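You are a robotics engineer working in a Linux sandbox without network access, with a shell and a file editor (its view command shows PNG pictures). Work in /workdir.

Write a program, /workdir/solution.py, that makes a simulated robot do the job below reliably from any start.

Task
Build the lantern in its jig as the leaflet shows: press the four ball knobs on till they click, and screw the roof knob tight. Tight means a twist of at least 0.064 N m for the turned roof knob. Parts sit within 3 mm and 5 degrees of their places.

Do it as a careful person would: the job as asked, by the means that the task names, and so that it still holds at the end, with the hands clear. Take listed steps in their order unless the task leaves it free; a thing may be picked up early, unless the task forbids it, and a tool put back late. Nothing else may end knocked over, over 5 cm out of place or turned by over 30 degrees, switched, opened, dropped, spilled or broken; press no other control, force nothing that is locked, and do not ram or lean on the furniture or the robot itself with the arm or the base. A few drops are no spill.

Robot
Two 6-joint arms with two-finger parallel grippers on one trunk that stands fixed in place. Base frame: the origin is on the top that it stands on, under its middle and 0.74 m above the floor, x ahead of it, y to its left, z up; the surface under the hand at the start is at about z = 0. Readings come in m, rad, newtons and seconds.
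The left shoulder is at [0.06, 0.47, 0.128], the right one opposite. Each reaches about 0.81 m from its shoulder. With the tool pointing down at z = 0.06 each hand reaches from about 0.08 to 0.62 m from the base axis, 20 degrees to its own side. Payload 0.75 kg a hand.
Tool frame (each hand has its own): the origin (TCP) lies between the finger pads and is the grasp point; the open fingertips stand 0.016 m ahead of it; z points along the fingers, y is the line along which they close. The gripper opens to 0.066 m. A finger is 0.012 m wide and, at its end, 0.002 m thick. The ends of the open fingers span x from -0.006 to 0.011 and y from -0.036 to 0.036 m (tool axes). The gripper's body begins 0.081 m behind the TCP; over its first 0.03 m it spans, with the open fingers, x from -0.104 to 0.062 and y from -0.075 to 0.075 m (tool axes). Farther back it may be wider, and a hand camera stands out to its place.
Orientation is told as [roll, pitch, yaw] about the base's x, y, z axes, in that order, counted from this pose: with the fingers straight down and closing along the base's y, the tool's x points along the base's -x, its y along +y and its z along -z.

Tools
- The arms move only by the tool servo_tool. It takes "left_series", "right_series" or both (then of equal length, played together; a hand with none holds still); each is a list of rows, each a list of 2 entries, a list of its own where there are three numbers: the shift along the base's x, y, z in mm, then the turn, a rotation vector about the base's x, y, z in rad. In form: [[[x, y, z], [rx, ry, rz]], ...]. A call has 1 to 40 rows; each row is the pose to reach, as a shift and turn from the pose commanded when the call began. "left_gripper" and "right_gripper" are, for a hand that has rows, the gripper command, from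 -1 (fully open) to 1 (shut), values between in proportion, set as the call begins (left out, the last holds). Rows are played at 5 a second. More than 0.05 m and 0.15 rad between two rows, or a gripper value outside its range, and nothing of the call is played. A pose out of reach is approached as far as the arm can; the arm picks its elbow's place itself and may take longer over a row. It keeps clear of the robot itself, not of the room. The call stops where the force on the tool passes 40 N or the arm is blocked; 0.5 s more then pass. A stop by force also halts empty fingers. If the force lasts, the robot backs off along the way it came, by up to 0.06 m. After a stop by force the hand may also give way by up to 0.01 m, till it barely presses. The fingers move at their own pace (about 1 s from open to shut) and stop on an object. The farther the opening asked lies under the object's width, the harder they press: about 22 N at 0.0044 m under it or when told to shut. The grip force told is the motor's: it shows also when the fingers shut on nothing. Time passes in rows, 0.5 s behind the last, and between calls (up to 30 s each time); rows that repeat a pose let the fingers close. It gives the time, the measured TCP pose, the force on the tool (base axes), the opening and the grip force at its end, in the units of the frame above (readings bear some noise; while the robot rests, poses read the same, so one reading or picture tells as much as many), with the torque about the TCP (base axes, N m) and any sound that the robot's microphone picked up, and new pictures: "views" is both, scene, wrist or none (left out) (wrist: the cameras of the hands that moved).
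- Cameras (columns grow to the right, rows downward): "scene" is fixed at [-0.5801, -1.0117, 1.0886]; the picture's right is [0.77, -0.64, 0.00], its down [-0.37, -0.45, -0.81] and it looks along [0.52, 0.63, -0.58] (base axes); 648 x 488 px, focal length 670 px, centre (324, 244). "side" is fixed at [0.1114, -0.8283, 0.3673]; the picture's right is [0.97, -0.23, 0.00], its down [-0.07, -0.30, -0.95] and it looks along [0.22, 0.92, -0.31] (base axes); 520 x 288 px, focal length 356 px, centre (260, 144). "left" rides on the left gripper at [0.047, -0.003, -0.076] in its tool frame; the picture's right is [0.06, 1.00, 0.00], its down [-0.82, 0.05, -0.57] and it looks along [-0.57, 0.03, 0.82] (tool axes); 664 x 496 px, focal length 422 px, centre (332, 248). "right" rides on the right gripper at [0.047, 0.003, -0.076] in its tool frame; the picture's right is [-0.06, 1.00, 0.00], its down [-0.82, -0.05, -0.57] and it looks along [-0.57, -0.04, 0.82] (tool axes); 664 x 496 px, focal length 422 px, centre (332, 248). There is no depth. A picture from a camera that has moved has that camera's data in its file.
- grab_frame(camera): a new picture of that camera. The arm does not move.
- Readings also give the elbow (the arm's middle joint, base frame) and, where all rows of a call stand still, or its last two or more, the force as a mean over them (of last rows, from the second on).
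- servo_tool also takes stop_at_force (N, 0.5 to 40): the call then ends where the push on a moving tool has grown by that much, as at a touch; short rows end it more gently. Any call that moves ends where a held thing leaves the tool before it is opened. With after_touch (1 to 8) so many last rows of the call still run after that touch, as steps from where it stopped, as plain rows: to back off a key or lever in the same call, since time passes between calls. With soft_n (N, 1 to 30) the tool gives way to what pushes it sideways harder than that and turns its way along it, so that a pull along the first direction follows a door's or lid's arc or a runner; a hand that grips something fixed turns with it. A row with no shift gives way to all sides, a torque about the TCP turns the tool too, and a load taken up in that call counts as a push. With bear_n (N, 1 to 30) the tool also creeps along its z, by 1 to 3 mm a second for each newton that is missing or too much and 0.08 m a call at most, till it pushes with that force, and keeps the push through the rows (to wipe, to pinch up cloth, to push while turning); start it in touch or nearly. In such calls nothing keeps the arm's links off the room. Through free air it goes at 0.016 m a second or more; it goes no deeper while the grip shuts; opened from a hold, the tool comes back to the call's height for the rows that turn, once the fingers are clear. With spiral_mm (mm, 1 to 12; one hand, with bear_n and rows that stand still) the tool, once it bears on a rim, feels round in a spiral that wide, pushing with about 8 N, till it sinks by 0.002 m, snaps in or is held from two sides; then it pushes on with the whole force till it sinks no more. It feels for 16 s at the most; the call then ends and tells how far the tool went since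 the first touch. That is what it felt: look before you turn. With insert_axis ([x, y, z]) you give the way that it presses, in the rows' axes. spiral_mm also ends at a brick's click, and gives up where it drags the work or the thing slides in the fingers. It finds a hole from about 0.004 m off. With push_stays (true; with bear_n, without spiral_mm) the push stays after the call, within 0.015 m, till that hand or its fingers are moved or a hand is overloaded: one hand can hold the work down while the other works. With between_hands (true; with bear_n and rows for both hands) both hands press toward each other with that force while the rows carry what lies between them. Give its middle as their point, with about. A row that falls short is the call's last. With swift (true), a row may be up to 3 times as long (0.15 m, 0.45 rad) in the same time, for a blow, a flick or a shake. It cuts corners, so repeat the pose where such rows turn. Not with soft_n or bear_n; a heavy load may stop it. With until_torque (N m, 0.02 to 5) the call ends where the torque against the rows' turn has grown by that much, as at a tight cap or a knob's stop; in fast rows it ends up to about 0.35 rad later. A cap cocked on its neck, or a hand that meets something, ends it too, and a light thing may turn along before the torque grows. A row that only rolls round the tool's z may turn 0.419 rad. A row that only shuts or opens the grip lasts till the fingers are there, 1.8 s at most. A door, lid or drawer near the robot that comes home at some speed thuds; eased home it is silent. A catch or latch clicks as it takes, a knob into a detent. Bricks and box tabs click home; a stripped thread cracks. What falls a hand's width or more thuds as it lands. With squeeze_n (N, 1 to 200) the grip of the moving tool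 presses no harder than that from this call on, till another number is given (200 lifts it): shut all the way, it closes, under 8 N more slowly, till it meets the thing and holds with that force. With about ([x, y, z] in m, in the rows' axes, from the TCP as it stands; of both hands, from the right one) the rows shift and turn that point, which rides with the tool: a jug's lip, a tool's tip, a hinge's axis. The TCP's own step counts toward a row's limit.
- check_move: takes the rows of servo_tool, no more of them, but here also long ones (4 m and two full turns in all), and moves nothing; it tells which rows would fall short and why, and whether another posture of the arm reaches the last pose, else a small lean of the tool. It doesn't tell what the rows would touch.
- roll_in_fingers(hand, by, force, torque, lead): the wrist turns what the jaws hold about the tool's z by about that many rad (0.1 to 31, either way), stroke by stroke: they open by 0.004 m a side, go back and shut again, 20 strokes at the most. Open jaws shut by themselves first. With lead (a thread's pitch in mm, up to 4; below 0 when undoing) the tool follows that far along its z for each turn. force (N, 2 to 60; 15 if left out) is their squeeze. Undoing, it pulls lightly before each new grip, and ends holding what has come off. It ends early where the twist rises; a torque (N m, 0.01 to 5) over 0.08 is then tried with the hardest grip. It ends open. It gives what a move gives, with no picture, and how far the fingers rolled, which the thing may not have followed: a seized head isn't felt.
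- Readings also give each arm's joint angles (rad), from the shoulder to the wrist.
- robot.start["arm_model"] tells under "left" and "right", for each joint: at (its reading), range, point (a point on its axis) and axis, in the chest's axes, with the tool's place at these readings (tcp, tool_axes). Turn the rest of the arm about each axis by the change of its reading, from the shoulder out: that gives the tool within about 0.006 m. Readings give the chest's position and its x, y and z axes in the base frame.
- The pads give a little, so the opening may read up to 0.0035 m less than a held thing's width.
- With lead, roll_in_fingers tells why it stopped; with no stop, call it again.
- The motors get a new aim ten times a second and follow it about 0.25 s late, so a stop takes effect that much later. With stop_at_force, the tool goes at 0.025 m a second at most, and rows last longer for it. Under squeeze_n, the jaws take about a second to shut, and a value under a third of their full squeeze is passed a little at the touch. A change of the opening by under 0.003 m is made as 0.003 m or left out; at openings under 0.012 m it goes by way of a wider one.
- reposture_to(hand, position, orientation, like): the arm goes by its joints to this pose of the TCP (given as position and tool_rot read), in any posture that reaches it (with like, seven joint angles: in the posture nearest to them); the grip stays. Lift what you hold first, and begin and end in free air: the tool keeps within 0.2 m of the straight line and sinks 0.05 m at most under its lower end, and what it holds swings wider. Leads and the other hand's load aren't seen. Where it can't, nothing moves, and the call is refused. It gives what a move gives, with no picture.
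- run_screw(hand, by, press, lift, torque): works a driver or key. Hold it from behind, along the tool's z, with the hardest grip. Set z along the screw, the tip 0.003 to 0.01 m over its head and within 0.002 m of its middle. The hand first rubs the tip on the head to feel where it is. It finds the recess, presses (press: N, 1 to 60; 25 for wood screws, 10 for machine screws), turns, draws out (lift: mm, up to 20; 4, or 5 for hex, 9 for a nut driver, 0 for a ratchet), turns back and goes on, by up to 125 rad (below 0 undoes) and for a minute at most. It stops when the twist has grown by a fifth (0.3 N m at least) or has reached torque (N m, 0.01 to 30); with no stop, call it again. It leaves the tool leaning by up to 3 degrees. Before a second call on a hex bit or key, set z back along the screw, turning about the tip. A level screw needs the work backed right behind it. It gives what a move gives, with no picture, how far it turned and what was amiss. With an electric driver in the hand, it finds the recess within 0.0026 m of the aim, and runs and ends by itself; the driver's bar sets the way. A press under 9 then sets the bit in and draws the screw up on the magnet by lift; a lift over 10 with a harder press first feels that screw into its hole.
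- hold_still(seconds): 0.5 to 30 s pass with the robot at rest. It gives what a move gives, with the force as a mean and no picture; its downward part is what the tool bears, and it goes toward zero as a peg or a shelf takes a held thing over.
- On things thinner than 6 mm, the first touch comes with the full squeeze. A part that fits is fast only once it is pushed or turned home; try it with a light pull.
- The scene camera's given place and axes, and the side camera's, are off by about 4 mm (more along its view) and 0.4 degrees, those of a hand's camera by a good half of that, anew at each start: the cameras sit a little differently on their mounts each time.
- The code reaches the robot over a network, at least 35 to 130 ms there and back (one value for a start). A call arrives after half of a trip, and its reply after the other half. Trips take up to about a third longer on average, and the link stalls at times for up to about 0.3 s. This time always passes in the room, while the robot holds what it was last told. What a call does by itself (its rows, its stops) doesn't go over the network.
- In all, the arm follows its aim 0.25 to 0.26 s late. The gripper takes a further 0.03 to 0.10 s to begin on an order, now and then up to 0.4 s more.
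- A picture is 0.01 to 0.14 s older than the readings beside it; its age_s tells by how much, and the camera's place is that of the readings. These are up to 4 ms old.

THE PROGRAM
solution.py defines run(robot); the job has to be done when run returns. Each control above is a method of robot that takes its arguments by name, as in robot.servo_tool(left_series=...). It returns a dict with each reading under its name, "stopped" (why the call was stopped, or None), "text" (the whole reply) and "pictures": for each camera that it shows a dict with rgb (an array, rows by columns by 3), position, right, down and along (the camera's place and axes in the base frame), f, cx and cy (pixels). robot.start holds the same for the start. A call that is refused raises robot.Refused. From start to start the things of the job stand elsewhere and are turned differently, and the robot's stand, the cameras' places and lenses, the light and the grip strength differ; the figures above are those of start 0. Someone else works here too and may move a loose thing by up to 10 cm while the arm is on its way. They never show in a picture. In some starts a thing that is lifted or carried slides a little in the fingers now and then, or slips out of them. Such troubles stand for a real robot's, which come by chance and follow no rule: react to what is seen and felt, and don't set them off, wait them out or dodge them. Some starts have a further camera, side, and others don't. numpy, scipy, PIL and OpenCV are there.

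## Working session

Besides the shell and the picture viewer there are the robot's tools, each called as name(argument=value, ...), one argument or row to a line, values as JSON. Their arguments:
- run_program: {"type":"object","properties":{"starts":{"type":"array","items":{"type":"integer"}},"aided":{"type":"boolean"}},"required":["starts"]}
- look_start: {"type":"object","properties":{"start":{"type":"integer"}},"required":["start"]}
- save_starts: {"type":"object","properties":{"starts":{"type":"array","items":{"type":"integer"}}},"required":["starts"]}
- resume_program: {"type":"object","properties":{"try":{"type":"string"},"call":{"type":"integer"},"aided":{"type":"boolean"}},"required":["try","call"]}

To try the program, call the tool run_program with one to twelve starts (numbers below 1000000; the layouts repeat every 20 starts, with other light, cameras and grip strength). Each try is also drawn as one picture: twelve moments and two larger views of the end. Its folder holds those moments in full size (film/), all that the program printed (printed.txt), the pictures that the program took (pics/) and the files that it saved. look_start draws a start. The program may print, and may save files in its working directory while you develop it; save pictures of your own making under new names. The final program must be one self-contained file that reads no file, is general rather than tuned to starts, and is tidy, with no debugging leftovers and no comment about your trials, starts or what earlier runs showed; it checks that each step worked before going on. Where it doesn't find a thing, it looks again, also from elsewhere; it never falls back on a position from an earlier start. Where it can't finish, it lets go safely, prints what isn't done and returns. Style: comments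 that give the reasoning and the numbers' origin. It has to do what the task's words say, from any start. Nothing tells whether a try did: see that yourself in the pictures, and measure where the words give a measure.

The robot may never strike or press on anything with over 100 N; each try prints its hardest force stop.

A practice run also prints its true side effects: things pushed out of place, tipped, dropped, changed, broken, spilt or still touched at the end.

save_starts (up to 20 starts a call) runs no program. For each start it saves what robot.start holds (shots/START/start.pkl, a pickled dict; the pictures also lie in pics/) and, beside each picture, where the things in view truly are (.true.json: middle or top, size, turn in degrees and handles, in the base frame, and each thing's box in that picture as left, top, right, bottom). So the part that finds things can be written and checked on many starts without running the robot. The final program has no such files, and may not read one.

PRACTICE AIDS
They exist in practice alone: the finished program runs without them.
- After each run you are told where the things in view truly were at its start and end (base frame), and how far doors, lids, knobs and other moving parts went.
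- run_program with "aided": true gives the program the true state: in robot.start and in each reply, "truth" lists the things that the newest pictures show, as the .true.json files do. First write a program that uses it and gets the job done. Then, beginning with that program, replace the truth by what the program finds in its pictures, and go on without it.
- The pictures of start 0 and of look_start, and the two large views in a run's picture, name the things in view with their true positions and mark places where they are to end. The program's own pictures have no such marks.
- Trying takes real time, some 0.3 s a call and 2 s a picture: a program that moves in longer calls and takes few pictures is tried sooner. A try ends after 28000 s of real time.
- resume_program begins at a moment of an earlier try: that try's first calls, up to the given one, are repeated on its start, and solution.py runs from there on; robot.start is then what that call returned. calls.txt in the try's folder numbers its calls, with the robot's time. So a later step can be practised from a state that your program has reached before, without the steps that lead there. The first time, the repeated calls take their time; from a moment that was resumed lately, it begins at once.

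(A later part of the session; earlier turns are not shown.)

```bash
cd /workdir && wc -l src/*.py dev/*.py && cat dev/stub.py && cat dev/cfg && cat src/j_task.py
```

```text
   103 src/a_geom.py
   300 src/b_shapes.py
   323 src/c_vision.py
    75 src/d_chain.py
   169 src/e_arm.py
   120 src/f_world.py
   131 src/g_find.py
   191 src/h_plan.py
   130 src/i_rig.py
   320 src/j_task.py
    16 dev/an1.py
     7 dev/an2.py
    14 dev/an3.py
   147 dev/ba0.py
    41 dev/ba1.py
    10 dev/ba2.py
     8 dev/ed.py
    45 dev/fake.py
    30 dev/fing.py
    21 dev/hand0.py
    88 dev/harness.py
    49 dev/kin0.py
    73 dev/lib.py
    20 dev/m1.py
    13 dev/mont.py
    17 dev/stub.py
    19 dev/t1.py
    17 dev/t2.py
    16 dev/t3.py
    25 dev/t4.py
    15 dev/t5.py
    20 dev/t6.py
    36 dev/xlib.py
  2609 total
import sys,traceback
sys.path[:0]=['/workdir/dev']
import harness
def run(robot):
    S,R=harness.setup(robot); cfg=open('/workdir/dev/cfg').read().split()
    a,b=int(cfg[0]),int(cfg[1])
    rig=harness.restore(R,cfg[2],a) if a else S.Builder(R)
    for k,step in list(enumerate(rig.steps()))[a:b]:
        try:
            step(); S.checkpoint(rig,k+1)
        except Exception as e:
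            R.say('FAIL',k,repr(e),[f.name+':%d'%f.lineno for f in traceback.extract_tb(e.__traceback__)][1:])
            R.hold_still(seconds=2)
            R.say('ODD',[(t['name'],t['centre'],t['tilt']) for t in R.grab_frame(camera='scene').get('truth',[]) if t.get('tilt',0)>3])
            if any(arm.held and arm.width>.002 for arm in rig.world.arms): return
            for arm in rig.world.arms:
                if arm.held: arm.held.put(arm.held.T,S.spread(1,1)); arm.held.found=False; arm.held=None
0 12


# ---------------------------------------------------------------- handling parts

# How a part may lie otherwise than expected between the fingers (tool axes, about the pads).
IN_HAND = spread((1.0, 0.4, 1.0), (1.0, 2.5, 1.2))


SLID = spread((7, 0.6, 7), (1.5, 6, 1.5))


def told(tag, fit, part, before):  #dev
    note(' ', tag, part.name, fit.scores.astype(int), [len(o) for o in fit.sought], 'marks', [int(100 * agreement(v.marks)) for v in fit.views], 'by', difference(part.T, before) / spread(1, 1), *(['hand', part.belief.x[part.slot] / spread(1, 1)] if part.arm else []))  #dev
    snap(tag, fit, fit.sought)  #dev
def surface_points(body):
    return apply(body.T, np.r_[body.shape.edges[::2, 0], body.shape.corners])


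class Builder(Rig):

    # ------------------------------------------------------------ looking round

    def find_station(self):
        world, pictures = self.world, self.robot.start["pictures"]
        place_station(world, station_guess(world, [View(pictures["scene"], world.cameras["scene"])]))
        fit = world.orient({"scene": pictures["scene"]})
        fit.add([(fit.views[0], world.leaflet)], 0.6)
        fit = self.look(*world.arms)
        fit.add([(view, world.leaflet) for view in fit.views], 0.6)
        for view in fit.views:
            fit.add([(view, finger) for finger in view.camera.arm.fingers], 0.6)
        snap('start', fit)  #dev

    def survey(self, wanted, near=None, least=0):
        """Looks over the bench from ever new places until the wanted parts are found."""
        world = self.world
        cells = grid(np.arange(0.02, 0.68, 0.025), np.arange(-0.6, 0.61, 0.025), 12 * MM).reshape(-1, 3)
        cells = cells[Space(world).gap(np.c_[cells, 0 * cells[:, 0]][:, None]) > 11 * MM]
        weights = 1 / (1 + (norm(cells - world.jig.middle) / 0.45)**6)
        if near is not None:
            weights = 0.02 * weights + np.exp(-(norm((cells - near)[:, :2]) / 0.12)**2)
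        for count in range(16):
            if count >= least and all(part.found for part in wanted):
                return
            shares = [weights * (norm(cells - arm.chain.shoulder) < 0.68) * (arm.held is None) for arm in world.arms]
            side = count % 2 if count < least else np.argmax([share.sum() for share in shares])
            arm = world.arms[side]
            if not self.view_from(arm, cells, shares[side], (0.3, 0.44), (50, 90), floor=0.15):
                self.draw_back(world.other(arm))
            fit = self.look(arm)
            view = fit.views[0]
            fit.add([(view, finger) for finger in arm.fingers], 0.6)
            fit.add([(view, world.leaflet)], 0.6)
            take_stock(world, view, fit.hidden)
            snap('survey', fit)  #dev
            shown = view.inside(view.project(cells), 20) & ~fit.hidden(view.T[:3, 3], cells, arm)
            weights *= 1 - 0.75 * shown * np.minimum(1, 0.42 / norm(cells - view.T[:3, 3]))**3

    def locate(self, arm, part):
        """Refines a part that should stand where it was last seen. False if it does not."""
        fit = self.look(arm)
        before = part.T  #dev
        found = fit.seek(part, [STANDING] if part.loose else [spread(0.2, 0.2), spread(1.5, 2)])
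        told('locate', fit, part, before)  #dev
        return found

    # ------------------------------------------------------------ taking and holding

    def fetch(self, part, seat, lift, depth):
        """Takes the part and lifts it. Returns the turn of the seat that suits the grip."""
        world = self.world
        width = GRIPS[part.name][0] * MM
        for _ in range(5):
            if not part.found:
                self.survey([part], part.T[:3, 3])
            if not part.found:
                raise Trouble(f"the {part.name} is nowhere to be seen")
            plan = plan_grip(world, part, seat, lift, depth, world.arms, [])
            if plan is None:
                raise Trouble(f"no hand reaches the {part.name} and its place")
            arm, grip = plan.arm, plan.pick @ plan.grip
            note('FETCH', part.name, arm.name, 'lean %.0f cost %.1f' % (np.arcsin(plan.grip[0, 2]) / DEG, plan.cost), apply(plan.grip, PAD) / MM)  #dev
            part.firm = False
            if self.approach(arm, part, grip, min(OPEN, width + 20 * MM)):
                break
            part.found = False
        else:
            raise Trouble(f"the {part.name} is never where it was seen")
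        before = part.T
        reply = self.grip(arm, 0)
        note('  gripped %.1f %.1fN' % (arm.width / MM, reply[arm.name + '_grip_force']), difference(arm.T, part.T @ grip) / spread(1, 1))  #dev
        if not -6 * MM < arm.width - width < 2 * MM:
            raise Trouble(f"the fingers did not close on the {part.name}")
        self.take_hold(arm, part, before)
        self.glide(arm, offset(z=lift) @ arm.T, 8 * MM)
        part.put(part.local @ plan.pick, IN_HAND, arm, pose(PAD))
        return arm, plan.place

    def approach(self, arm, part, grip, width):
        postures = arm.joints(np.array([part.T @ grip @ offset(z=-back) for back in (50, 0)]))
        self.travel(arm, postures[0], postures[1:], **opening(arm, max(width, 46 * MM)))
        if not self.locate(arm, part):
            return False
        self.glide(arm, part.T @ grip @ offset(z=-22), **opening(arm, width))
        self.settle(arm, part.T @ grip @ offset(z=-22), PAD, spread(2.5, 1.5), 3)
        self.glide(arm, part.T @ grip, 8 * MM)
        if not self.locate(arm, part):
            self.glide(arm, arm.T @ offset(z=-50))
            return False
        self.settle(arm, part.T @ grip, PAD, spread(0.9, 1), 6)
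        return True

    def take_hold(self, arm, part, T):
        """The fingers centre what they grip, and square it to their faces."""
        local = pose(-PAD) @ inverse(arm.T) @ T
        across = local[1, :3]
        if GRIPS[part.name][1] <= 4:
            across = np.round(across)
        local = pose(rotation=turn(np.cross(local[:3, :3] @ unit(across * (1, 1, 0)), EY))) @ local
        spots = apply(local, np.array([apply(spin(2, k * np.pi / 2), GRIPS[part.name][2][0]) for k in range(4)]) * MM)
        local = shifted(local, PAD - EY * spots[norm(spots).argmin(), 1])
        part.put(local, IN_HAND, arm, pose(PAD))
        arm.held = part

    def watch(self, arm, mates, spots, used):
        """Brings the other hand's camera to where it sees the joint, from a side not yet used."""
        groups = [surface_points(body) for body in [arm.held] + mates]
        weights = []
        for points in groups:
            near = np.exp(-norm(points[:, None] - spots) / (15 * MM))
            weights.append((near / near.sum(0)).mean(1) + 0.5 / len(points))
        middle = spots.mean(0)

        def liking(eyes):
            bearings = unit((eyes - middle)[:, :2])
            return np.prod([1 - 0.8 * (bearings @ old)**2 for old in used[-2:]], axis=0)

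        watcher = self.world.other(arm)
        self.view_from(watcher, np.vstack(groups), np.concatenate(weights), (0.19, 0.32), (18, 50), liking=liking)
        used.append(unit((watcher.camera.T[:3, 3] - middle)[:2]))

    def measure(self, arm, doubt=0.05):
        """Both cameras look at the held part and at what it is to join."""
        fit = self.look(self.world.other(arm), arm)
        before = arm.held.T  #dev
        found = fit.seek(arm.held, [IN_HAND * doubt, IN_HAND, SLID])
        told('measure', fit, arm.held, before)  #dev
        if not found:
            raise Trouble(f"the {arm.held.name} is not seen in the fingers")

    def offer(self, arm, joint, mouth):
        """Sets the held part's foot into the joint. `mouth()` is its pose on touching the rim."""
        part, used = arm.held, []
        foot = joint.spots.mean(0)

        def gaps():
            return apply(part.T, joint.spots) - apply(mouth(), joint.spots)

        def hover():
            # The last millimetres are the shoulder's alone: it is about level with the joint, so
            # the foot goes nearly straight down, and friction holds the other joints where they are.
            q = arm.joints(mouth() @ inverse(part.local))
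            down = np.eye(6)[1] / -arm.chain.jacobian(q, apply(mouth(), foot))[2, 1]
            return arm.tool(q - 3.5 * MM * down), apply(part.local, foot), down

        self.watch(arm, joint.mates, apply(mouth(), joint.spots), used)
        self.measure(arm)
        T, point, _ = hover()
        self.settle(arm, shifted(T, (gaps()[:, 2].mean() - 3.5 * MM) * EZ), point, spread((1.2, 1.2, 4), 0.8), 5)
        self.glide(arm, offset(z=1) @ T, 6 * MM)
        for attempt in range(12):
            if attempt % 3 == 0:
                self.watch(arm, joint.mates, apply(mouth(), joint.spots), used)
            self.measure(arm, 0.2 if attempt else 0.05)
            T, point, down = hover()
            self.settle(arm, T, point, joint.tolerance, 14)
            start, above = arm.q, gaps()[:, 2].mean()
            for push in np.array([4, 7, 10, 13]) * MM:
                self.lean(arm, start + (above + push) * down)
                sunk = -gaps()[:, 2].mean()
                note('  peck', push / MM, gaps().mean(0) / MM, (arm.q - start) * 1e3)  #dev
                if sunk > min(7, joint.depth - 2) * MM or push - sunk > 5.5 * MM:
                    break
            self.world.shake()
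            if sunk > joint.bite * MM:
                # Arm and pads give by a few millimetres, so only the pictures can tell.
                self.measure(arm, 0.5)
                note('  gaps', gaps().ravel() / MM)  #dev
                if gaps()[:, 2].max() < -joint.bite * MM and abs(gaps()[:, :2]).max() < (1.5 + joint.bite) * MM:
                    return
            self.follow(arm, np.linspace(arm.q, start - 1 * MM * down, 4)[1:])
            self.world.shake()
        raise Trouble(f"the {part.name} does not go in")

    def lean(self, arm, q):
        """Aims the shoulder alone at q, from wherever it is aimed now."""
        aim = arm.chain.joints(arm.command)
        aim[1] = arm.rest_for(q)[1] + LEAD[1]
        self.play({arm: [arm.chain.tool(aim)] * 2})

    def bear(self, arm, T, point, before, force):
        """Stays at T, while the downward force through a point of the tool frame changes."""
        q = arm.joints(T)
        forces = np.linspace(before, force, 3 + int(abs(force - before) / 3))[1:]
        return self.follow(arm, np.tile(q, (len(forces), 1)), -np.outer(forces, arm.chain.jacobian(q, apply(T, point))[2]))

    def let_go(self, arm, T):
        part = arm.held
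        self.grip(arm, min(OPEN, (GRIPS[part.name][0] + 10) * MM))
        arm.held = None
        part.put(T, spread(0.7, 0.8))
        self.glide(arm, arm.T @ offset(z=-50))

    def set_in(self, part, joint):
        arm, turned = self.fetch(part, joint.seat(), joint.lift, joint.depth + joint.over)

        def seat():
            return joint.seat() @ turned

        def mouth():
            return offset(z=joint.depth) @ seat()

        self.travel(arm, arm.joints(offset(z=joint.over) @ mouth() @ inverse(part.local)),
                    [arm.joints(seat() @ inverse(part.local))])
        self.offer(arm, joint, mouth)
        if part is self.world.knob:
            return
        point = apply(part.local, joint.spots.mean(0))
        for height in [*np.arange(joint.depth - 25, 15, -50), 0]:
            self.glide(arm, offset(z=height) @ seat() @ inverse(part.local), 7 * MM)
            note('  stage', difference(part.T, offset(z=height) @ seat()) / spread(1, 1))  #dev
            if part.T[2, 3] - seat()[2, 3] > (height + 8) * MM:
                raise Trouble(f"the {part.name} sticks")
        aim, before = seat() @ inverse(part.local), 0
        for force in joint.forces:
            aim = shifted(aim, 0.6 * (seat() - part.T)[:3, 3] * (1, 1, 0))
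            reply = self.bear(arm, aim, point, before, force)
            before = force
            note('  lowered', force, difference(part.T, seat()) / spread(1, 1), reply[arm.name + '_wrist_force'])  #dev
            if "snap" in reply.get("heard", ""):
                break
        if before > 3:
            self.bear(arm, seat() @ inverse(part.local), point, before, 2)
        self.let_go(arm, seat())
        self.world.shake()
        fit = self.look(*self.world.arms)
        fit.seek(part, [spread(0, 0), spread(2, 2)])
        told('PLACED', fit, part, seat())  #dev
        part.firm = part.built = True

    def sweep(self, arm, axis, grip, a, b, force, **options):
        angles = a + (b - a) * eased(3 + int(abs(b - a) / 0.135))
        postures = arm.joints(axis @ spin(2, angles) @ grip)
        return self.follow(arm, postures, np.array([-force * arm.chain.jacobian(q, axis[:3, 3])[2] for q in postures]), **options)

    def screw(self, count=4):
        world = self.world
        knob, roof = world.knob, world.roof
        arm = knob.arm
        for stroke in range(count):
            axis = pose(np.r_[apply(roof.T, 65 * MM * EZ)[:2], knob.T[2, 3]]) @ spin(2, yaw_of(knob.T))
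            grip = inverse(knob.local)
            ends = []
            for side in 1, -1:
                angles = side * np.arange(0, 360, 3) * DEG
                q = arm.joints(axis @ spin(2, angles) @ grip)
                good = arm.chain.allows(q)[1:] & (abs(np.diff(q, axis=0)).max(1) < 0.3)
                ends.append(angles[np.argmin(good)])
            self.draw_back(world.other(arm))
            self.sweep(arm, axis, grip, 0, ends[1], 2)
            self.measure(arm, 0.5)
            note('STROKE', np.array(ends) / DEG, (inverse(roof.T) @ knob.T)[:3, 3] / MM, [t for t in self.robot.grab_frame(camera='scene').get('truth', []) if 'roof' in t['name']])  #dev
            self.grip(arm, 38 * MM)
            self.sweep(arm, axis, grip, ends[1], ends[0], 0)
            self.settle(arm, axis @ spin(2, ends[0]) @ grip, PAD, spread(1, 1.5), 5)
            self.grip(arm, 0)

    def steps(self):
        world, jig = self.world, self.world.jig
        out = [self.find_station, lambda: self.survey(world.parts, least=4)]
        out += [functools.partial(self.set_in, *job) for job in assembly(world)] + [self.screw]
        return [out[k] for k in (0, 1, 3, 4, 5, 6, 9, 11, 15, 16, 17, 18)]


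Joint = collections.namedtuple("Joint", "seat mates spots depth over lift tolerance forces bite", defaults=[1.3])


def assembly(world):
    jig, frame, roof = world.jig, world.frame, world.roof
    corners = dict(zip(world.posts[::-1], CORNERS[[3, 2, 0, 1]]))
    posts = list(corners)

    def dowel(post):
        return apply(post.T, (POST_LENGTH + 15) * MM * EZ)

    def between(one, other):
        grooves = []
        for post, facing in (one, other), (other, one):
            mouths = apply(post.T, circle(8.5, POST_LENGTH, count=4) @ spin(2, np.pi / 4)[:3, :3] * MM)
            grooves.append(mouths[norm(mouths - dowel(facing)).argmin()])
        along = grooves[1] - grooves[0]
        return pose(np.mean(grooves, 0) - POST_LENGTH * MM * EZ) @ spin(2, np.arctan2(along[1], along[0]))

    def on_dowels():
        tops = apply(inverse(jig.T), [dowel(post) for post in posts])
        twist = np.mean([a * y - b * x for (a, b), (x, y, _) in zip(corners.values(), tops)]) / (2 * PITCH * MM)
        return jig.T @ offset(*tops.mean(0)[:2] / MM, BASE_TOP + POST_LENGTH) @ spin(2, twist)

    fine = (0.45, 0.45, 1.7)
    yield world.candle, Joint(lambda: jig.T @ offset(z=19), [jig], circle(24, 0, count=4) * MM, 7, 25, 30, spread(fine, (1, 1, 5)), [1])
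    for post, corner in corners.items():
        yield post, Joint(lambda corner=corner: jig.T @ offset(*corner * PITCH, BASE_TOP), [jig], np.array([(0, 0, -14)]) * MM, 14, 25, 35, spread(fine, 0.8), [2])
    for panel, (i, j) in zip(world.panels[::-1], ((0, 1), (0, 2), (1, 3), (2, 3))):
        pair = posts[i], posts[j]
        yield panel, Joint(functools.partial(between, *pair), list(pair), np.array([(-48, 0, 0), (48, 0, 0)]) * MM, 120, 33, 35, spread(fine, (0.8, 0.8, 0.35)), [2])
    yield frame, Joint(on_dowels, posts, rectangle(PITCH, PITCH, 0) * MM, 20, 20, 30, spread(fine, (0.8, 0.8, 0.35)), [2])
    for ball, post in zip(world.balls, posts):
        yield ball, Joint(lambda post=post: pose(dowel(post) - 5 * MM * EZ), [post], np.zeros((1, 3)), 10, 20, 30, spread(fine, (1.5, 1.5, 5)), [8, 12, 15, 18, 21, 24, 28])
    yield roof, Joint(lambda: frame.T @ offset(z=2), [frame], rectangle(39, 39, 0) * MM, 8, 25, 30, spread(fine, (1, 1, 0.5)), [2])
    yield world.knob, Joint(lambda: roof.T @ offset(z=60), [roof], np.zeros((1, 3)), 9, 18, 30, spread(fine, (1, 1, 5)), [2], -0.6)
```

```bash
cd /workdir && cat src/a_geom.py src/b_shapes.py src/d_chain.py src/e_arm.py
```

```text
import collections
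import copy
import functools
import itertools

import cv2
import numpy as np
from scipy import ndimage
from scipy.spatial import ConvexHull
from scipy.spatial.transform import Rotation

MM = 1e-3
DEG = np.pi / 180
EX, EY, EZ = np.eye(3)
CORNERS = np.array([(1, 1), (-1, 1), (-1, -1), (1, -1)])


# ---------------------------------------------------------------- poses

def turn(vector):
    return cv2.Rodrigues(np.asarray(vector, float))[0]


def turn_vector(matrix):
    return Rotation.from_matrix(matrix).as_rotvec()


def spin(axis, angles):
    """Turns about the x, y or z axis (0, 1, 2), for one angle or an array of them."""
    i, j = (axis + 1) % 3, (axis + 2) % 3
    out = np.zeros(np.shape(angles) + (4, 4))
    out[..., axis, axis] = out[..., 3, 3] = 1
    out[..., i, i] = out[..., j, j] = np.cos(angles)
    out[..., j, i] = np.sin(angles)
    out[..., i, j] = -out[..., j, i]
    return out


def pose(position=(0, 0, 0), rotation=None):
    out = np.eye(4)
    out[:3, 3] = position
    if rotation is not None:
        out[:3, :3] = rotation
    return out


def offset(x=0, y=0, z=0):
    """A pure shift, given in mm."""
    return pose(np.array([x, y, z]) * MM)


def inverse(T):
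    return np.linalg.inv(T)


def apply(T, points):
    return np.asarray(points) @ T[:3, :3].T + T[:3, 3]


def shifted(T, shift):
    return pose(shift) @ T


def nudged(T, step):
    """T shifted by step[:3] and turned about its own origin by step[3:] (outer axes)."""
    return pose(T[:3, 3] + step[:3], turn(step[3:]) @ T[:3, :3])


def difference(A, B):
    """The step for which nudged(B, step) is A."""
    return np.r_[A[:3, 3] - B[:3, 3], turn_vector(A[:3, :3] @ B[:3, :3].T)]


def yaw_of(T):
    return np.arctan2(T[1, 0] - T[0, 1], T[0, 0] + T[1, 1])


def tilt_of(T):
    return np.arccos(np.clip(T[2, 2], -1, 1))


def wrap(angle, period=2 * np.pi):
    return (angle + period / 2) % period - period / 2


def norm(v):
    return np.sqrt(dot(v, v))


def dot(a, b):
    return np.einsum("...i,...i", a, b)


def unit(v):
    return v / np.maximum(norm(v), 1e-12)[..., None]


def spread(shift, angle):
    """Six standard deviations from one or three in mm and one or three in degrees."""
    return np.r_[np.ones(3) * shift * MM, np.ones(3) * angle * DEG]


note = snap = checkpoint = lambda *a, **k: None  #dev


# ---------------------------------------------------------------- shapes

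def rectangle(hx, hy, z, at=(0, 0)):
    return np.c_[CORNERS * (hx, hy) + at, np.full(4, z)]


def circle(radius, z, at=(0, 0), count=12):
    angles = (np.arange(count) + 0.5) * 2 * np.pi / count
    return np.c_[at[0] + radius * np.cos(angles), at[1] + radius * np.sin(angles), np.full(count, z)]


def edge_points(points, along, one, other, dark):
    """Rows of: a point on an edge, the edge's direction, a vector across each of the two faces
    that meet there, and whether those faces are darker than what lies beyond the edge."""
    return np.stack(np.broadcast_arrays(points, unit(along), one, other, float(dark)), 1)


class Shape:
    """Edges to look for, convex solids that hide things, and boxes to steer clear of.
    The methods that build it take mm."""

    def __init__(self, dark=False, spacing=5, hue=1.0):
        self.dark, self.spacing, self.hue = dark, spacing, hue
        self.edges = self.windows = np.zeros((0, 5, 3))
        self.planes, self.starts = np.zeros((0, 4)), []
        self.corners, self.boxes = np.zeros((0, 3)), np.zeros((0, 2, 3))
        self.cylinders, self.spheres = [], []

    def line(self, a, b, one, other=None, dark=None):
        a, b, one = np.array([a, b, one], float) * MM
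        count = max(2, round(norm(b - a) / MM / self.spacing))
        points = np.linspace(a, b, count + 2)[1:-1]
        self.edges = np.r_[self.edges, edge_points(
            points, b - a, one, one if other is None else other * MM, self.dark if dark is None else dark)]

    def ring(self, radius, z, at=(0, 0), dark=False):
        points = circle(radius, z, at, int(8 + radius)) * MM
        inward = np.r_[at, z] * MM - points
        self.edges = np.r_[self.edges, edge_points(points, np.cross(EZ, inward), inward, inward, dark)]

    def rim(self, corners, dark=True):
        """The outline of a hole."""
        for a, b in zip(corners, np.roll(corners, 1, 0)):
            self.line(a, b, 2 * corners.mean(0) - a - b, dark=dark)

    def walls(self, low, high, bottom=True, top=True):
        """The edges of a block between two rectangles."""
        for i in range(4):
            self.line(low[i - 1], high[i - 1], low[i] - low[i - 1], low[i - 2] - low[i - 1])
            for here, there, wanted in (low, high, bottom), (high, low, top):
                if wanted:
                    self.line(here[i - 1], here[i], here[i - 2] - here[i - 1], there[i] - here[i])

    def solid(self, corners, grow=-0.25, box=True):
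        """It is shrunk a little, so that it does not hide its own edges."""
        corners = np.asarray(corners) * MM
        planes = np.unique(ConvexHull(corners).equations.round(7) + 0.0, axis=0)
        self.starts.append(len(self.planes))
        self.planes = np.r_[self.planes, planes - [0, 0, 0, grow * MM]]
        self.corners = np.r_[self.corners, corners]
        self.centre = (self.corners.min(0) + self.corners.max(0)) / 2
        self.radius = norm(self.corners - self.centre).max()
        if box:
            self.box(corners / MM)

    def box(self, corners):
        low, high = corners.min(0) * MM, corners.max(0) * MM
        self.boxes = np.r_[self.boxes, [[(low + high) / 2, (high - low) / 2]]]

    def block(self, hx, hy, z0, z1, at=(0, 0), bottom=True, edges=True, box=True):
        low, high = rectangle(hx, hy, z0, at), rectangle(hx, hy, z1, at)
        self.solid(np.r_[low, high], box=box)
        if edges:
            self.walls(low, high, bottom)

    def cylinder(self, radius, z0, z1):
        self.solid(np.r_[circle(radius, z0), circle(radius, z1)])
        self.cylinders.append(np.array([radius, z0, z1]) * MM)

    def sphere(self, radius, z, floor):
        slices = np.linspace(np.arcsin((floor - z) / radius), 1.3, 5)
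        self.solid(np.vstack([circle(radius * np.cos(a), z + radius * np.sin(a)) for a in slices]))
        self.spheres.append(np.array([radius, z, floor]) * MM)

    def filling(self):
        """Spheres (x, y, z, radius) that stand for the thing while it is carried."""
        out = []
        for centre, half in self.boxes:
            radius = max(1.15 * half.min(), 4 * MM)
            reach = np.maximum(half - radius / 1.15, 0)
            spots = [np.linspace(-r, r, 1 + int(np.ceil(r / (9 * MM) - 0.05))) for r in reach]
            out += [np.r_[centre + spot, radius] for spot in itertools.product(*spots)]
        return np.array(out)

    def edges_from(self, eye):
        """The fixed edges, and the outlines of round parts as they appear from there."""
        out = [self.edges]
        if abs(eye[1]) > 0.3 * norm(eye - self.centre):     # at a grazing angle no light comes through
            out.append(self.windows)
        for radius, z0, z1 in self.cylinders:
            if norm(eye[:2]) > 2 * radius:
                heights = np.linspace(z0, z1, int(6 + (z1 - z0) / (6 * MM)))[1:-1, None] * EZ
                for side in -1, 1:
                    outward = turn(side * np.arccos(radius / norm(eye[:2])) * EZ) @ unit(eye * (1, 1, 0))
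                    inward = -radius * outward
                    out.append(edge_points(heights - inward, EZ, inward, inward, False))
        for radius, z, floor in self.spheres:
            ray = eye - z * EZ
            near = radius / norm(ray)
            across = np.linalg.svd(ray[None])[2][1:]
            inward = -radius * (circle(np.sqrt(max(1 - near**2, 0)), 0, count=36)[:, :2] @ across
                                + near * unit(ray))
            rows = edge_points(z * EZ - inward, np.cross(ray, inward), inward, inward, False)
            out.append(rows[rows[:, 0, 2] > floor])
        return np.concatenate(out)

    def hides(self, eye, points):
        rays = points - eye
        reach = np.clip(rays @ (self.centre - eye) / dot(rays, rays), 0, 1)
        hidden = norm(eye + reach[:, None] * rays - self.centre) < self.radius
        if hidden.any():
            slope = rays[hidden] @ self.planes[:, :3].T + 1e-12
            crossing = -(self.planes @ np.r_[eye, 1]) / slope
            enter = np.maximum.reduceat(np.where(slope < 0, crossing, 0), self.starts, axis=1)
            leave = np.minimum.reduceat(np.where(slope > 0, crossing, 1), self.starts, axis=1)
            hidden[hidden] = (enter < leave).any(1)
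        return hidden


# The kit's dimensions, measured by fitting these models to pictures from the hand cameras.
# Bevels make most edges appear about 0.15 mm inside the round figure.
PITCH = 56              # from the lantern's axis to each post, along x and along y
BASE_TOP = 26
POST_LENGTH = 120
FRAME_THICKNESS = 10
RACK_PLACES = (-93, -31, 31, 93)


def jig_shape():
    shape = Shape()
    shape.block(89, 89, 0, 4, bottom=False)
    for a, b in CORNERS:
        shape.block(*(6.5, 30)[::b], 4, 12.8, (a * 82.4, 0)[::b], bottom=False)
        shape.ring(3.25, 13.1, (a * 82.4, b * 18))
        shape.ring(3.25, 13.1, (a * 18, b * 82.4))
    return shape


def base_shape():
    """Origin on the bench under its middle."""
    shape = Shape()
    shape.block(74.85, 74.85, 4, 25.2, edges=False)
    shape.walls(rectangle(74.85, 74.85, 4), rectangle(74.85, 74.85, 25.85), bottom=False)
    shape.ring(25.2, 25.85, dark=True)
    for corner in CORNERS:
        shape.rim(rectangle(6.45, 6.45, 25.15, corner * PITCH))
    return shape


def rack_shape(hx, hy, top):
    shape = Shape(spacing=6)
    shape.block(hx, hy, 0, top)
    for x in -62, 62:
        shape.ring(3.25, top + 0.3, (x, 0))
    return shape


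def post_shape(tenon=6.0):
    """Origin at the shoulder over the tenon."""
    half, groove, core = 10.85, 2.67, 6.06
    shape = Shape(spacing=9)
    shape.box(np.array([(-half, -half, 0), (half, half, POST_LENGTH)]))
    shape.block(core, core, 0, POST_LENGTH, edges=False, box=False)
    up = POST_LENGTH * EZ
    for a, b in CORNERS:
        lip = (half - groove) / 2
        shape.block(lip, lip, 0, POST_LENGTH, (a * (half - lip), b * (half - lip)), edges=False, box=False)
        corner = np.array([a, b, 0]) * half
        shape.line(corner, corner + up, -2 * lip * a * EX, -2 * lip * b * EY)
        for out, side in (a * EX, b * EY), (b * EY, a * EX):
            mouth = half * out + groove * side
            shape.line(mouth, mouth + up, -2 * groove * side, dark=True)
            shape.line(mouth + up, mouth + up - (half - core) * out, -2 * groove * side, dark=True)
            for end, back in (0 * up, up), (up, -up):
                for start in mouth, corner:
                    shape.line(start + end, (mouth + corner) / 2 + end, -2 * lip * out, back)
    shape.cylinder(4, POST_LENGTH, POST_LENGTH + 19)
    shape.ring(3.9, POST_LENGTH + 19.2)
    shape.spacing = 3
    shape.block(tenon, tenon, -13.5, 0, edges=False)
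    shape.walls(rectangle(tenon, tenon, -13.7), rectangle(tenon, tenon, 0), top=False)
    return shape


def panel_shape(half=49.15, high=118.0, stile=12.2, rail=11.3, brace=3.25, slant=52.5, thick=1.9):
    """A frame with two crossed braces. Origin in the middle of the lower edge; it lies in its xz plane."""
    shape = Shape(dark=True, spacing=6)
    low, top = rectangle(half, thick, 0), rectangle(half, thick, high)
    shape.box(np.r_[low, top])
    middle, inner, slope = high / 2 * EZ, np.array([half - stile, 0, high / 2 - rail]), np.tan(slant * DEG)
    rise = brace * np.hypot(1, slope)
    for a, b in CORNERS:
        mirror = np.array([a, 1, b])
        # Half of a side window and half of a top window, each as its sides and the way into the bar.
        side, upper = inner[0] * EX + (inner[0] * slope - rise) * EZ, (inner[2] - rise) / slope * EX + inner[2] * EZ
        across = 2 * brace * unit(EZ - slope * EX)
        for start, end, inward in ((rise / slope * EX, side, across), (inner[0] * EX, side, stile * EX),
                                   (rise * EZ, upper, -across), (inner[2] * EZ, upper, rail * EZ)):
            for face in thick * EY, -thick * EY:
                shape.line(middle + start * mirror + face, middle + end * mirror + face, inward * mirror, -2 * face)
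    shape.windows, shape.edges, shape.spacing = shape.edges, shape.windows, 4
    shape.walls(low, top)
    for a in -1, 1:
        shape.block(stile / 2, thick, 0, high, (a * (half - stile / 2), 0), edges=False, box=False)
        shape.block(half, thick, *(high / 2 + a * np.array([inner[2], high / 2])), edges=False, box=False)
        shape.solid([middle + (i * inner[0], j * thick, a * i * inner[0] * slope + k * rise)
                     for i, j, k in itertools.product((-1, 1), repeat=3)], box=False)
    return shape


def frame_shape():
    shape = Shape()
    shape.walls(rectangle(74.8, 74.8, 0.1), rectangle(74.8, 74.8, 9.9))
    shape.rim(rectangle(40.1, 40.1, 9.9), dark=False)
    for a, b in CORNERS:
        shape.block(*(17.3, 74.8)[::b], 0, 10, (a * 57.5, 0)[::b], edges=False)
        shape.ring(4.65, 9.9, (a * PITCH, b * PITCH), dark=True)
    return shape


def ball_shape(r=10.93, z=9.4, hue=2.5):
    shape = Shape(hue=hue)
    shape.sphere(r, z, 0)
    return shape


def candle_shape():
    shape = Shape(hue=1.5)
    shape.cylinder(24, 0, 65)
    shape.ring(24, 0.5)
    shape.ring(23.7, 65)
    return shape


def roof_shape(half=45.8, lip=8.3, eaves=11.5, neck=15.85, ridge=40.6, top=60.0, stud=2.8, plug=39.0):
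    shape = Shape(spacing=4)
    shape.block(plug, plug, 0, lip, edges=False, box=False)
    under, low, high = rectangle(half, half, lip), rectangle(half, half, eaves), rectangle(neck, neck, ridge)
    shape.solid(np.r_[under, low, high], box=False)
    shape.walls(low, high, bottom=False, top=False)
    shape.walls(under, low, top=False)
    shape.rim(low, dark=False)
    shape.rim(high, dark=False)
    for share in np.arange(3) / 3:
        shape.box(np.r_[low + share * (high - low), low + (share + 1 / 3) * (high - low)])
    shape.block(neck, neck, ridge, top, bottom=False)
    shape.cylinder(stud, top, 69)
    return shape


def knob_shape(collar=14.0, high=11.8, r=12.42, z=30.95, hue=2.2):
    shape = Shape(hue=hue)
    shape.cylinder(collar, 0, high)
    shape.ring(collar, 0.3)
    shape.ring(collar, high)
    shape.solid(np.r_[circle(collar, high), circle(6, high + 5)], box=False)
    shape.solid(np.r_[circle(6, high), circle(6, z)], box=False)
    shape.sphere(r, z, z - 9)
    return shape


def leaflet_shape(half=210.0, back=148.0, high=266.0):
    """A board that leans back on a prop; origin in the middle of its foot."""
    shape = Shape(spacing=12)
    face = np.array([(0, -half, 2), (0, half, 2), (back, half, high), (back, -half, high)])
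    shape.rim(face, dark=False)
    shape.solid(np.r_[face, face * (1, 1, 0)], box=False)
    for share in np.arange(10) / 10:
        shape.box(np.array([(share * back, -half, 0), (back + 40, half, (share + 0.1) * high)]))
    return shape


# One finger in the tool frame, with its gripping face at y = 0: sections at the tip, the widest
# place and the root, as (x from, x to, y from, y to, z).
FINGER = np.array([(-1.8, 8.05, 0, 2.1, 16), (-23.7, 22, 6.1, 27.6, -45), (-17, 17, 6.1, 28, -70)])


def finger_shape(side):
    """With the three edges that stand against the background in the hand's own camera."""
    shape = Shape(dark=True, spacing=1.5)
    mirror = np.array([1, side, 1])
    shape.solid([np.array([s[i], s[j], s[4]]) * mirror for s in FINGER for i in (0, 1) for j in (2, 3)],
                grow=1.2)
    for a, b, inward in (((-1.8, 0, 16), (8.05, 0, 16), EY), ((-1.8, 0, 16), (-18.35, 4.58, -30), EY),
                         ((8.05, 2.1, 16), (13.4, 12.96, -10), -EX)):
        shape.line(a * mirror, b * mirror, 3 * inward * mirror)
    return shape


# ---------------------------------------------------------------- arm kinematics

DOWN = np.diag([-1.0, 1, -1])                       # tool axes at roll = pitch = yaw = 0
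FLANGE = pose(rotation=np.c_[-EZ, EY, EX])          # tool axes in those of the last link


class Chain:
    """Waist, shoulder, elbow and a roll-pitch-roll wrist; each link runs along its own x."""

    def __init__(self, model, chest):
        joints = [0, 1, 3, 4, 5, 6]                 # the third of the seven readings never moves
        points = np.array(model["point"])[joints] + chest
        tool = pose(np.add(model["tcp"], chest), np.transpose(model["tool_axes"]))
        self.shoulder = points[1]
        self.lengths = norm(np.diff([points[1], points[2], points[4], tool[:3, 3]], axis=0))
        q = self.joints(tool)
        signs = np.sign(dot(self.axes(q)[1], np.array(model["axis"])[joints]))
        ends = np.array(model["range"])[joints].T - np.array(model["at"])[joints]
        self.low, self.high = np.sort(q + signs * ends, axis=0)
        # Keep off the stops, and off the singular postures: straight elbow, straight wrist.
        self.low = np.maximum(self.low + 8 * DEG, [-9, -9, 20 * DEG, -9, 16 * DEG, -9])
        self.high = self.high - 8 * DEG

    def links(self, q):
        """Frames at the shoulder, elbow, wrist and tool, for one posture or an array of them."""
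        q = np.moveaxis(q, -1, 0)
        upper, fore, hand = (pose(EX * length) for length in self.lengths)
        shoulder = pose(self.shoulder) @ spin(2, q[0]) @ spin(1, q[1])
        elbow = shoulder @ upper @ spin(1, q[2])
        wrist = elbow @ fore @ spin(0, q[3]) @ spin(1, q[4])
        return shoulder, elbow, wrist, wrist @ hand @ spin(0, q[5]) @ FLANGE

    def tool(self, q):
        return self.links(q)[3]

    def joints(self, T):
        """The elbow-up posture for one tool pose or an array of them."""
        upper, fore, hand = self.lengths
        w = T[..., :3, 3] - hand * T[..., :3, 2] - self.shoulder
        waist = np.arctan2(w[..., 1], w[..., 0])
        elbow = np.arccos(np.clip((dot(w, w) - upper**2 - fore**2) / (2 * upper * fore), -1, 1))
        shoulder = (-np.arctan2(w[..., 2], norm(w[..., :2]))
                    - np.arctan2(fore * np.sin(elbow), upper + fore * np.cos(elbow)))
        R = spin(1, -shoulder - elbow) @ spin(2, -waist) @ T @ FLANGE.T
        return np.stack([waist, shoulder, elbow, np.arctan2(R[..., 1, 0], -R[..., 2, 0]),
                         np.arccos(np.clip(R[..., 0, 0], -1, 1)),
                         np.arctan2(R[..., 0, 1], R[..., 0, 2])], -1)

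    def allows(self, q):
        return ((q > self.low) & (q < self.high)).all(-1) & (self.outreach(q) > 0.1)

    def outreach(self, q):
        """How far the wrist is from the waist's axis, where the waist's angle is undefined."""
        return self.lengths[0] * np.cos(q[..., 1]) + self.lengths[1] * np.cos(q[..., 1] + q[..., 2])

    def axes(self, q):
        """A point on each joint's axis, and its direction."""
        shoulder, elbow, wrist, _ = (T[:3].T for T in self.links(q))
        return (np.array([shoulder[3], shoulder[3], elbow[3], wrist[3], wrist[3], wrist[3]]),
                np.array([EZ, shoulder[1], elbow[1], elbow[0], wrist[1], wrist[0]]))

    def jacobian(self, q, point):
        """Shift of a point that rides on the hand, and the hand's turn, for each joint."""
        points, axes = self.axes(q)
        return np.c_[np.cross(axes, point - points), axes].T

    def weight(self, q):
        """Torque of the arm's own weight on each joint, with masses usual for an arm of this size."""
        shoulder, elbow, wrist, tool = self.links(q)
        masses = [(2, 0.80, apply(shoulder, 0.21 * EX)), (3, 0.73, apply(elbow, 0.18 * EX)),
                  (5, 0.37, apply(wrist, 0.06 * EX)), (6, 0.60, apply(tool, [-0.024, 0, -0.09]))]
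        return sum(-9.81 * mass * self.jacobian(q, at)[2] * (np.arange(6) < carriers)
                   for carriers, mass, at in masses)


# ---------------------------------------------------------------- one arm

OPEN = 66 * MM
# Joint stiffness (N m/rad) and the half width of the band (rad) in which friction holds a joint
# against its motor, from stepping each joint to and fro.
STIFFNESS = np.array([43, 265, 227, 78, 37, 10.4])
BAND = np.array([4.5, 10, 7.5, 4.5, 4.5, 4.5]) * 1e-3
LEAD = BAND * (0.7, 1.05, 0.8, 0.65, 0.7, 0.75)
# What the calibration leaves unexplained in a new posture: six joint angles and a shift.
SLACK = np.r_[np.array([0.05, 0.05, 0.05, 0.12, 0.15, 0.12]) * DEG, np.full(3, 0.2 * MM)]


def finger_spheres():
    out, z = [], FINGER[0, 4] - 1
    while z > FINGER[-1, 4] + 8:
        x0, x1, y0, y1 = (np.interp(-z, -FINGER[:, 4], FINGER[:, k]) for k in range(4))
        radius = (y1 - y0) / 2
        out += [(x, y0 + radius, z, radius) for x in np.linspace(x0 + 0.8 * radius, x1 - 0.8 * radius, 3)]
        z -= max(1.2 * radius, 3)
    return np.array(out) * MM


# Spheres (x, y, z, radius) that fill a finger, and the rest of the hand: the fingers' rail, the
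# camera, the motor, the housing opposite the camera, and the wrist.
FINGER_SPHERES = finger_spheres()
HAND_SPHERES = MM * np.array(
    [(x, y, -85, 16) for x in (-9, 9) for y in np.linspace(-63, 63, 8)]
    + [(49, 0, -79, 14), (32, 0, -87, 12), (-14, 0, -113, 29), (-52, 0, -115, 20)]
    + [(x, y, z, 22) for x, z in ((-97, -108), (-76, -117)) for y in (-8, 8)]
    + [(0, 0, z, 38) for z in (-140, -170, -200)])


def moved(T, spheres):
    """Spheres carried by one pose or by an array of poses."""
    centres = spheres[:, :3] @ np.swapaxes(T[..., :3, :3], -1, -2) + T[..., None, :3, 3]
    return np.concatenate([centres, np.broadcast_to(spheres[:, 3:], centres.shape[:-1] + (1,))], -1)


def both_fingers(width):
    one = FINGER_SPHERES + (0, width / 2, 0, 0)
    return np.r_[one, one * (1, -1, 1, 1)]


class Arm:
    """Keeps three things apart: what the arm is told, what its motors read, and where it is."""

    def __init__(self, name, start, belief):
        self.name, self.belief = name, belief
        self.chain = Chain(start["arm_model"][name], start["chest position"])
        self.reading = self.reading_in(start)
        self.held = None
        # Between motor and hand: each joint's zero, its bending under weight, and the foot's place.
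        self.errors = belief.add(np.r_[np.array([0.6, 0.6, 0.8, 1.5, 2, 2]) * DEG,
                                       np.array([0, 0.05, 0.08, 0.4, 0.4, 0.5]) * DEG, np.full(3, 5 * MM)])
        self.slack = belief.add(SLACK)
        self.posture = self.posture_seen = self.chain.joints(self.reading)
        self.weight = self.chain.weight(self.posture)
        self.cache = None, None, None
        mount = inverse(self.reading) @ camera_pose(start["pictures"][name])
        self.camera = Body(belief, name, None, mount, spread(2.5, 0.25), self)
        self.fingers = [Body(belief, "finger", finger_shape(side), pose(), spread(0, 0), self) for side in (1, -1)]
        # Between command and motor: the commanded pose is never told, so it is tracked from the
        # rows. Its error (tool axes) and each joint's sag per N m are learnt from every move.
        self.sag, self.trim = -0.55 / STIFFNESS, np.zeros(6)
        self.command = self.chain.tool(self.posture + self.sag * self.weight)
        self.lag_doubt = np.diag(np.r_[spread(2, 0.4), 0.2 / STIFFNESS]**2)
        self.read(start)

    def reading_in(self, reply):
        angles = Rotation.from_euler("xyz", reply[self.name + "_tool_rot"])
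        return pose(reply[self.name + "_position"], angles.as_matrix() @ DOWN)

    def read(self, reply):
        self.reading = self.reading_in(reply)
        self.posture = self.chain.joints(self.reading)
        self.weight = self.weight_at(self.posture)
        self.width = reply[self.name + "_grip_width"]
        for finger, side in zip(self.fingers, (1, -1)):
            finger.pivot = pose(side * EY * self.width / 2)

    def load_at(self, q):
        if self.held is None:
            return np.zeros(6)
        middle = apply(self.chain.tool(q) @ self.held.local, self.held.shape.centre)
        return -9.81 * self.held.mass * self.chain.jacobian(q, middle)[2]

    def weight_at(self, q):
        return self.chain.weight(q) + self.load_at(q)

    def bend(self, weight):
        errors = self.belief.x[self.errors]
        return errors[:6] + errors[6:12] * weight + self.belief.x[self.slack][:6]

    @property
    def foot(self):
        return pose(self.belief.x[self.errors][12:] + self.belief.x[self.slack][6:])

    @property
    def q(self):
        """The true joint angles."""
        return self.posture + self.bend(self.weight)

    @property
    def T(self):
        """The true tool pose."""
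        q, foot = self.q, self.foot
        key = q.tobytes() + foot.tobytes()
        if key != self.cache[0]:
            self.cache = key, foot @ self.chain.tool(q), self.chain.jacobian(q, -foot[:3, 3])
        return self.cache[1]

    def tool(self, q):
        return self.foot @ self.chain.tool(q)

    def joints(self, T):
        return self.chain.joints(inverse(self.foot) @ T)

    def motion(self):
        self.T
        joints, out = self.cache[2], np.zeros((6, len(self.belief.x)))
        out[:, self.errors] = np.c_[joints, joints * self.weight, np.eye(6, 3)]
        out[:, self.slack] = np.c_[joints, np.eye(6, 3)]
        return out

    def forget_slack(self):
        """The unexplained error is new after a long move and nearly the same after a short one."""
        keep = 0.99 * np.exp(-(norm(self.posture - self.posture_seen) / 0.4)**2)
        self.belief.fade(self.slack, keep, SLACK * np.sqrt(1 - keep**2))
        self.posture_seen = self.posture

    def spheres(self, q):
        """Hand, forearm and upper arm, without the fingers."""
        shoulder, elbow, _, tool = (self.foot @ T for T in self.chain.links(q))
        link = np.array([(x, 0, 0, 0.038) for x in np.linspace(0, 0.26, 7)])
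        return np.concatenate([moved(tool, HAND_SPHERES), moved(elbow, link), moved(shoulder, link[3:])], -2)

    def carried(self):
        """Spheres for the fingers and what they hold, in the tool frame."""
        fingers = both_fingers(self.width)
        if self.held is None:
            return fingers
        # It may slide down by a centimetre on the way.
        slid = inverse(self.T) @ offset(z=-8) @ self.held.T
        return np.r_[fingers, moved(slid, self.held.shape.filling)]

    def rest_for(self, q):
        """The joint command that leaves friction unloaded when the true angles are q."""
        own, load = self.chain.weight(q), self.load_at(q)
        return q - self.bend(own + load) + self.sag * own - load / STIFFNESS + self.trim

    def learn_lag(self, short):
        """After a free move that fell short by these joint angles."""
        axes = np.kron(np.eye(2), self.reading[:3, :3])
        own = self.chain.weight(self.posture)
        H = np.c_[-np.linalg.solve(self.chain.jacobian(self.posture, self.reading[:3, 3]), axes), np.diag(own)]
        gain = self.lag_doubt @ H.T @ np.linalg.inv(H @ self.lag_doubt @ H.T + np.diag((0.7 * BAND)**2))
        step = gain @ (short + self.trim)
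        self.trim = 0.5 * (short + self.trim - H @ step)
        self.lag_doubt -= gain @ H @ self.lag_doubt
        self.lag_doubt[:6, :6] += np.diag(spread(0.1, 0.02)**2)
        self.command = self.command @ pose(step[:3], turn(step[3:6]))
        self.sag += step[6:]

    def lose_command(self):
        """A call that was stopped leaves the command somewhere near the hand."""
        self.command = self.chain.tool(self.rest_for(self.q))
        self.lag_doubt[:6, :6] += np.diag(spread(8, 1.5)**2)
```

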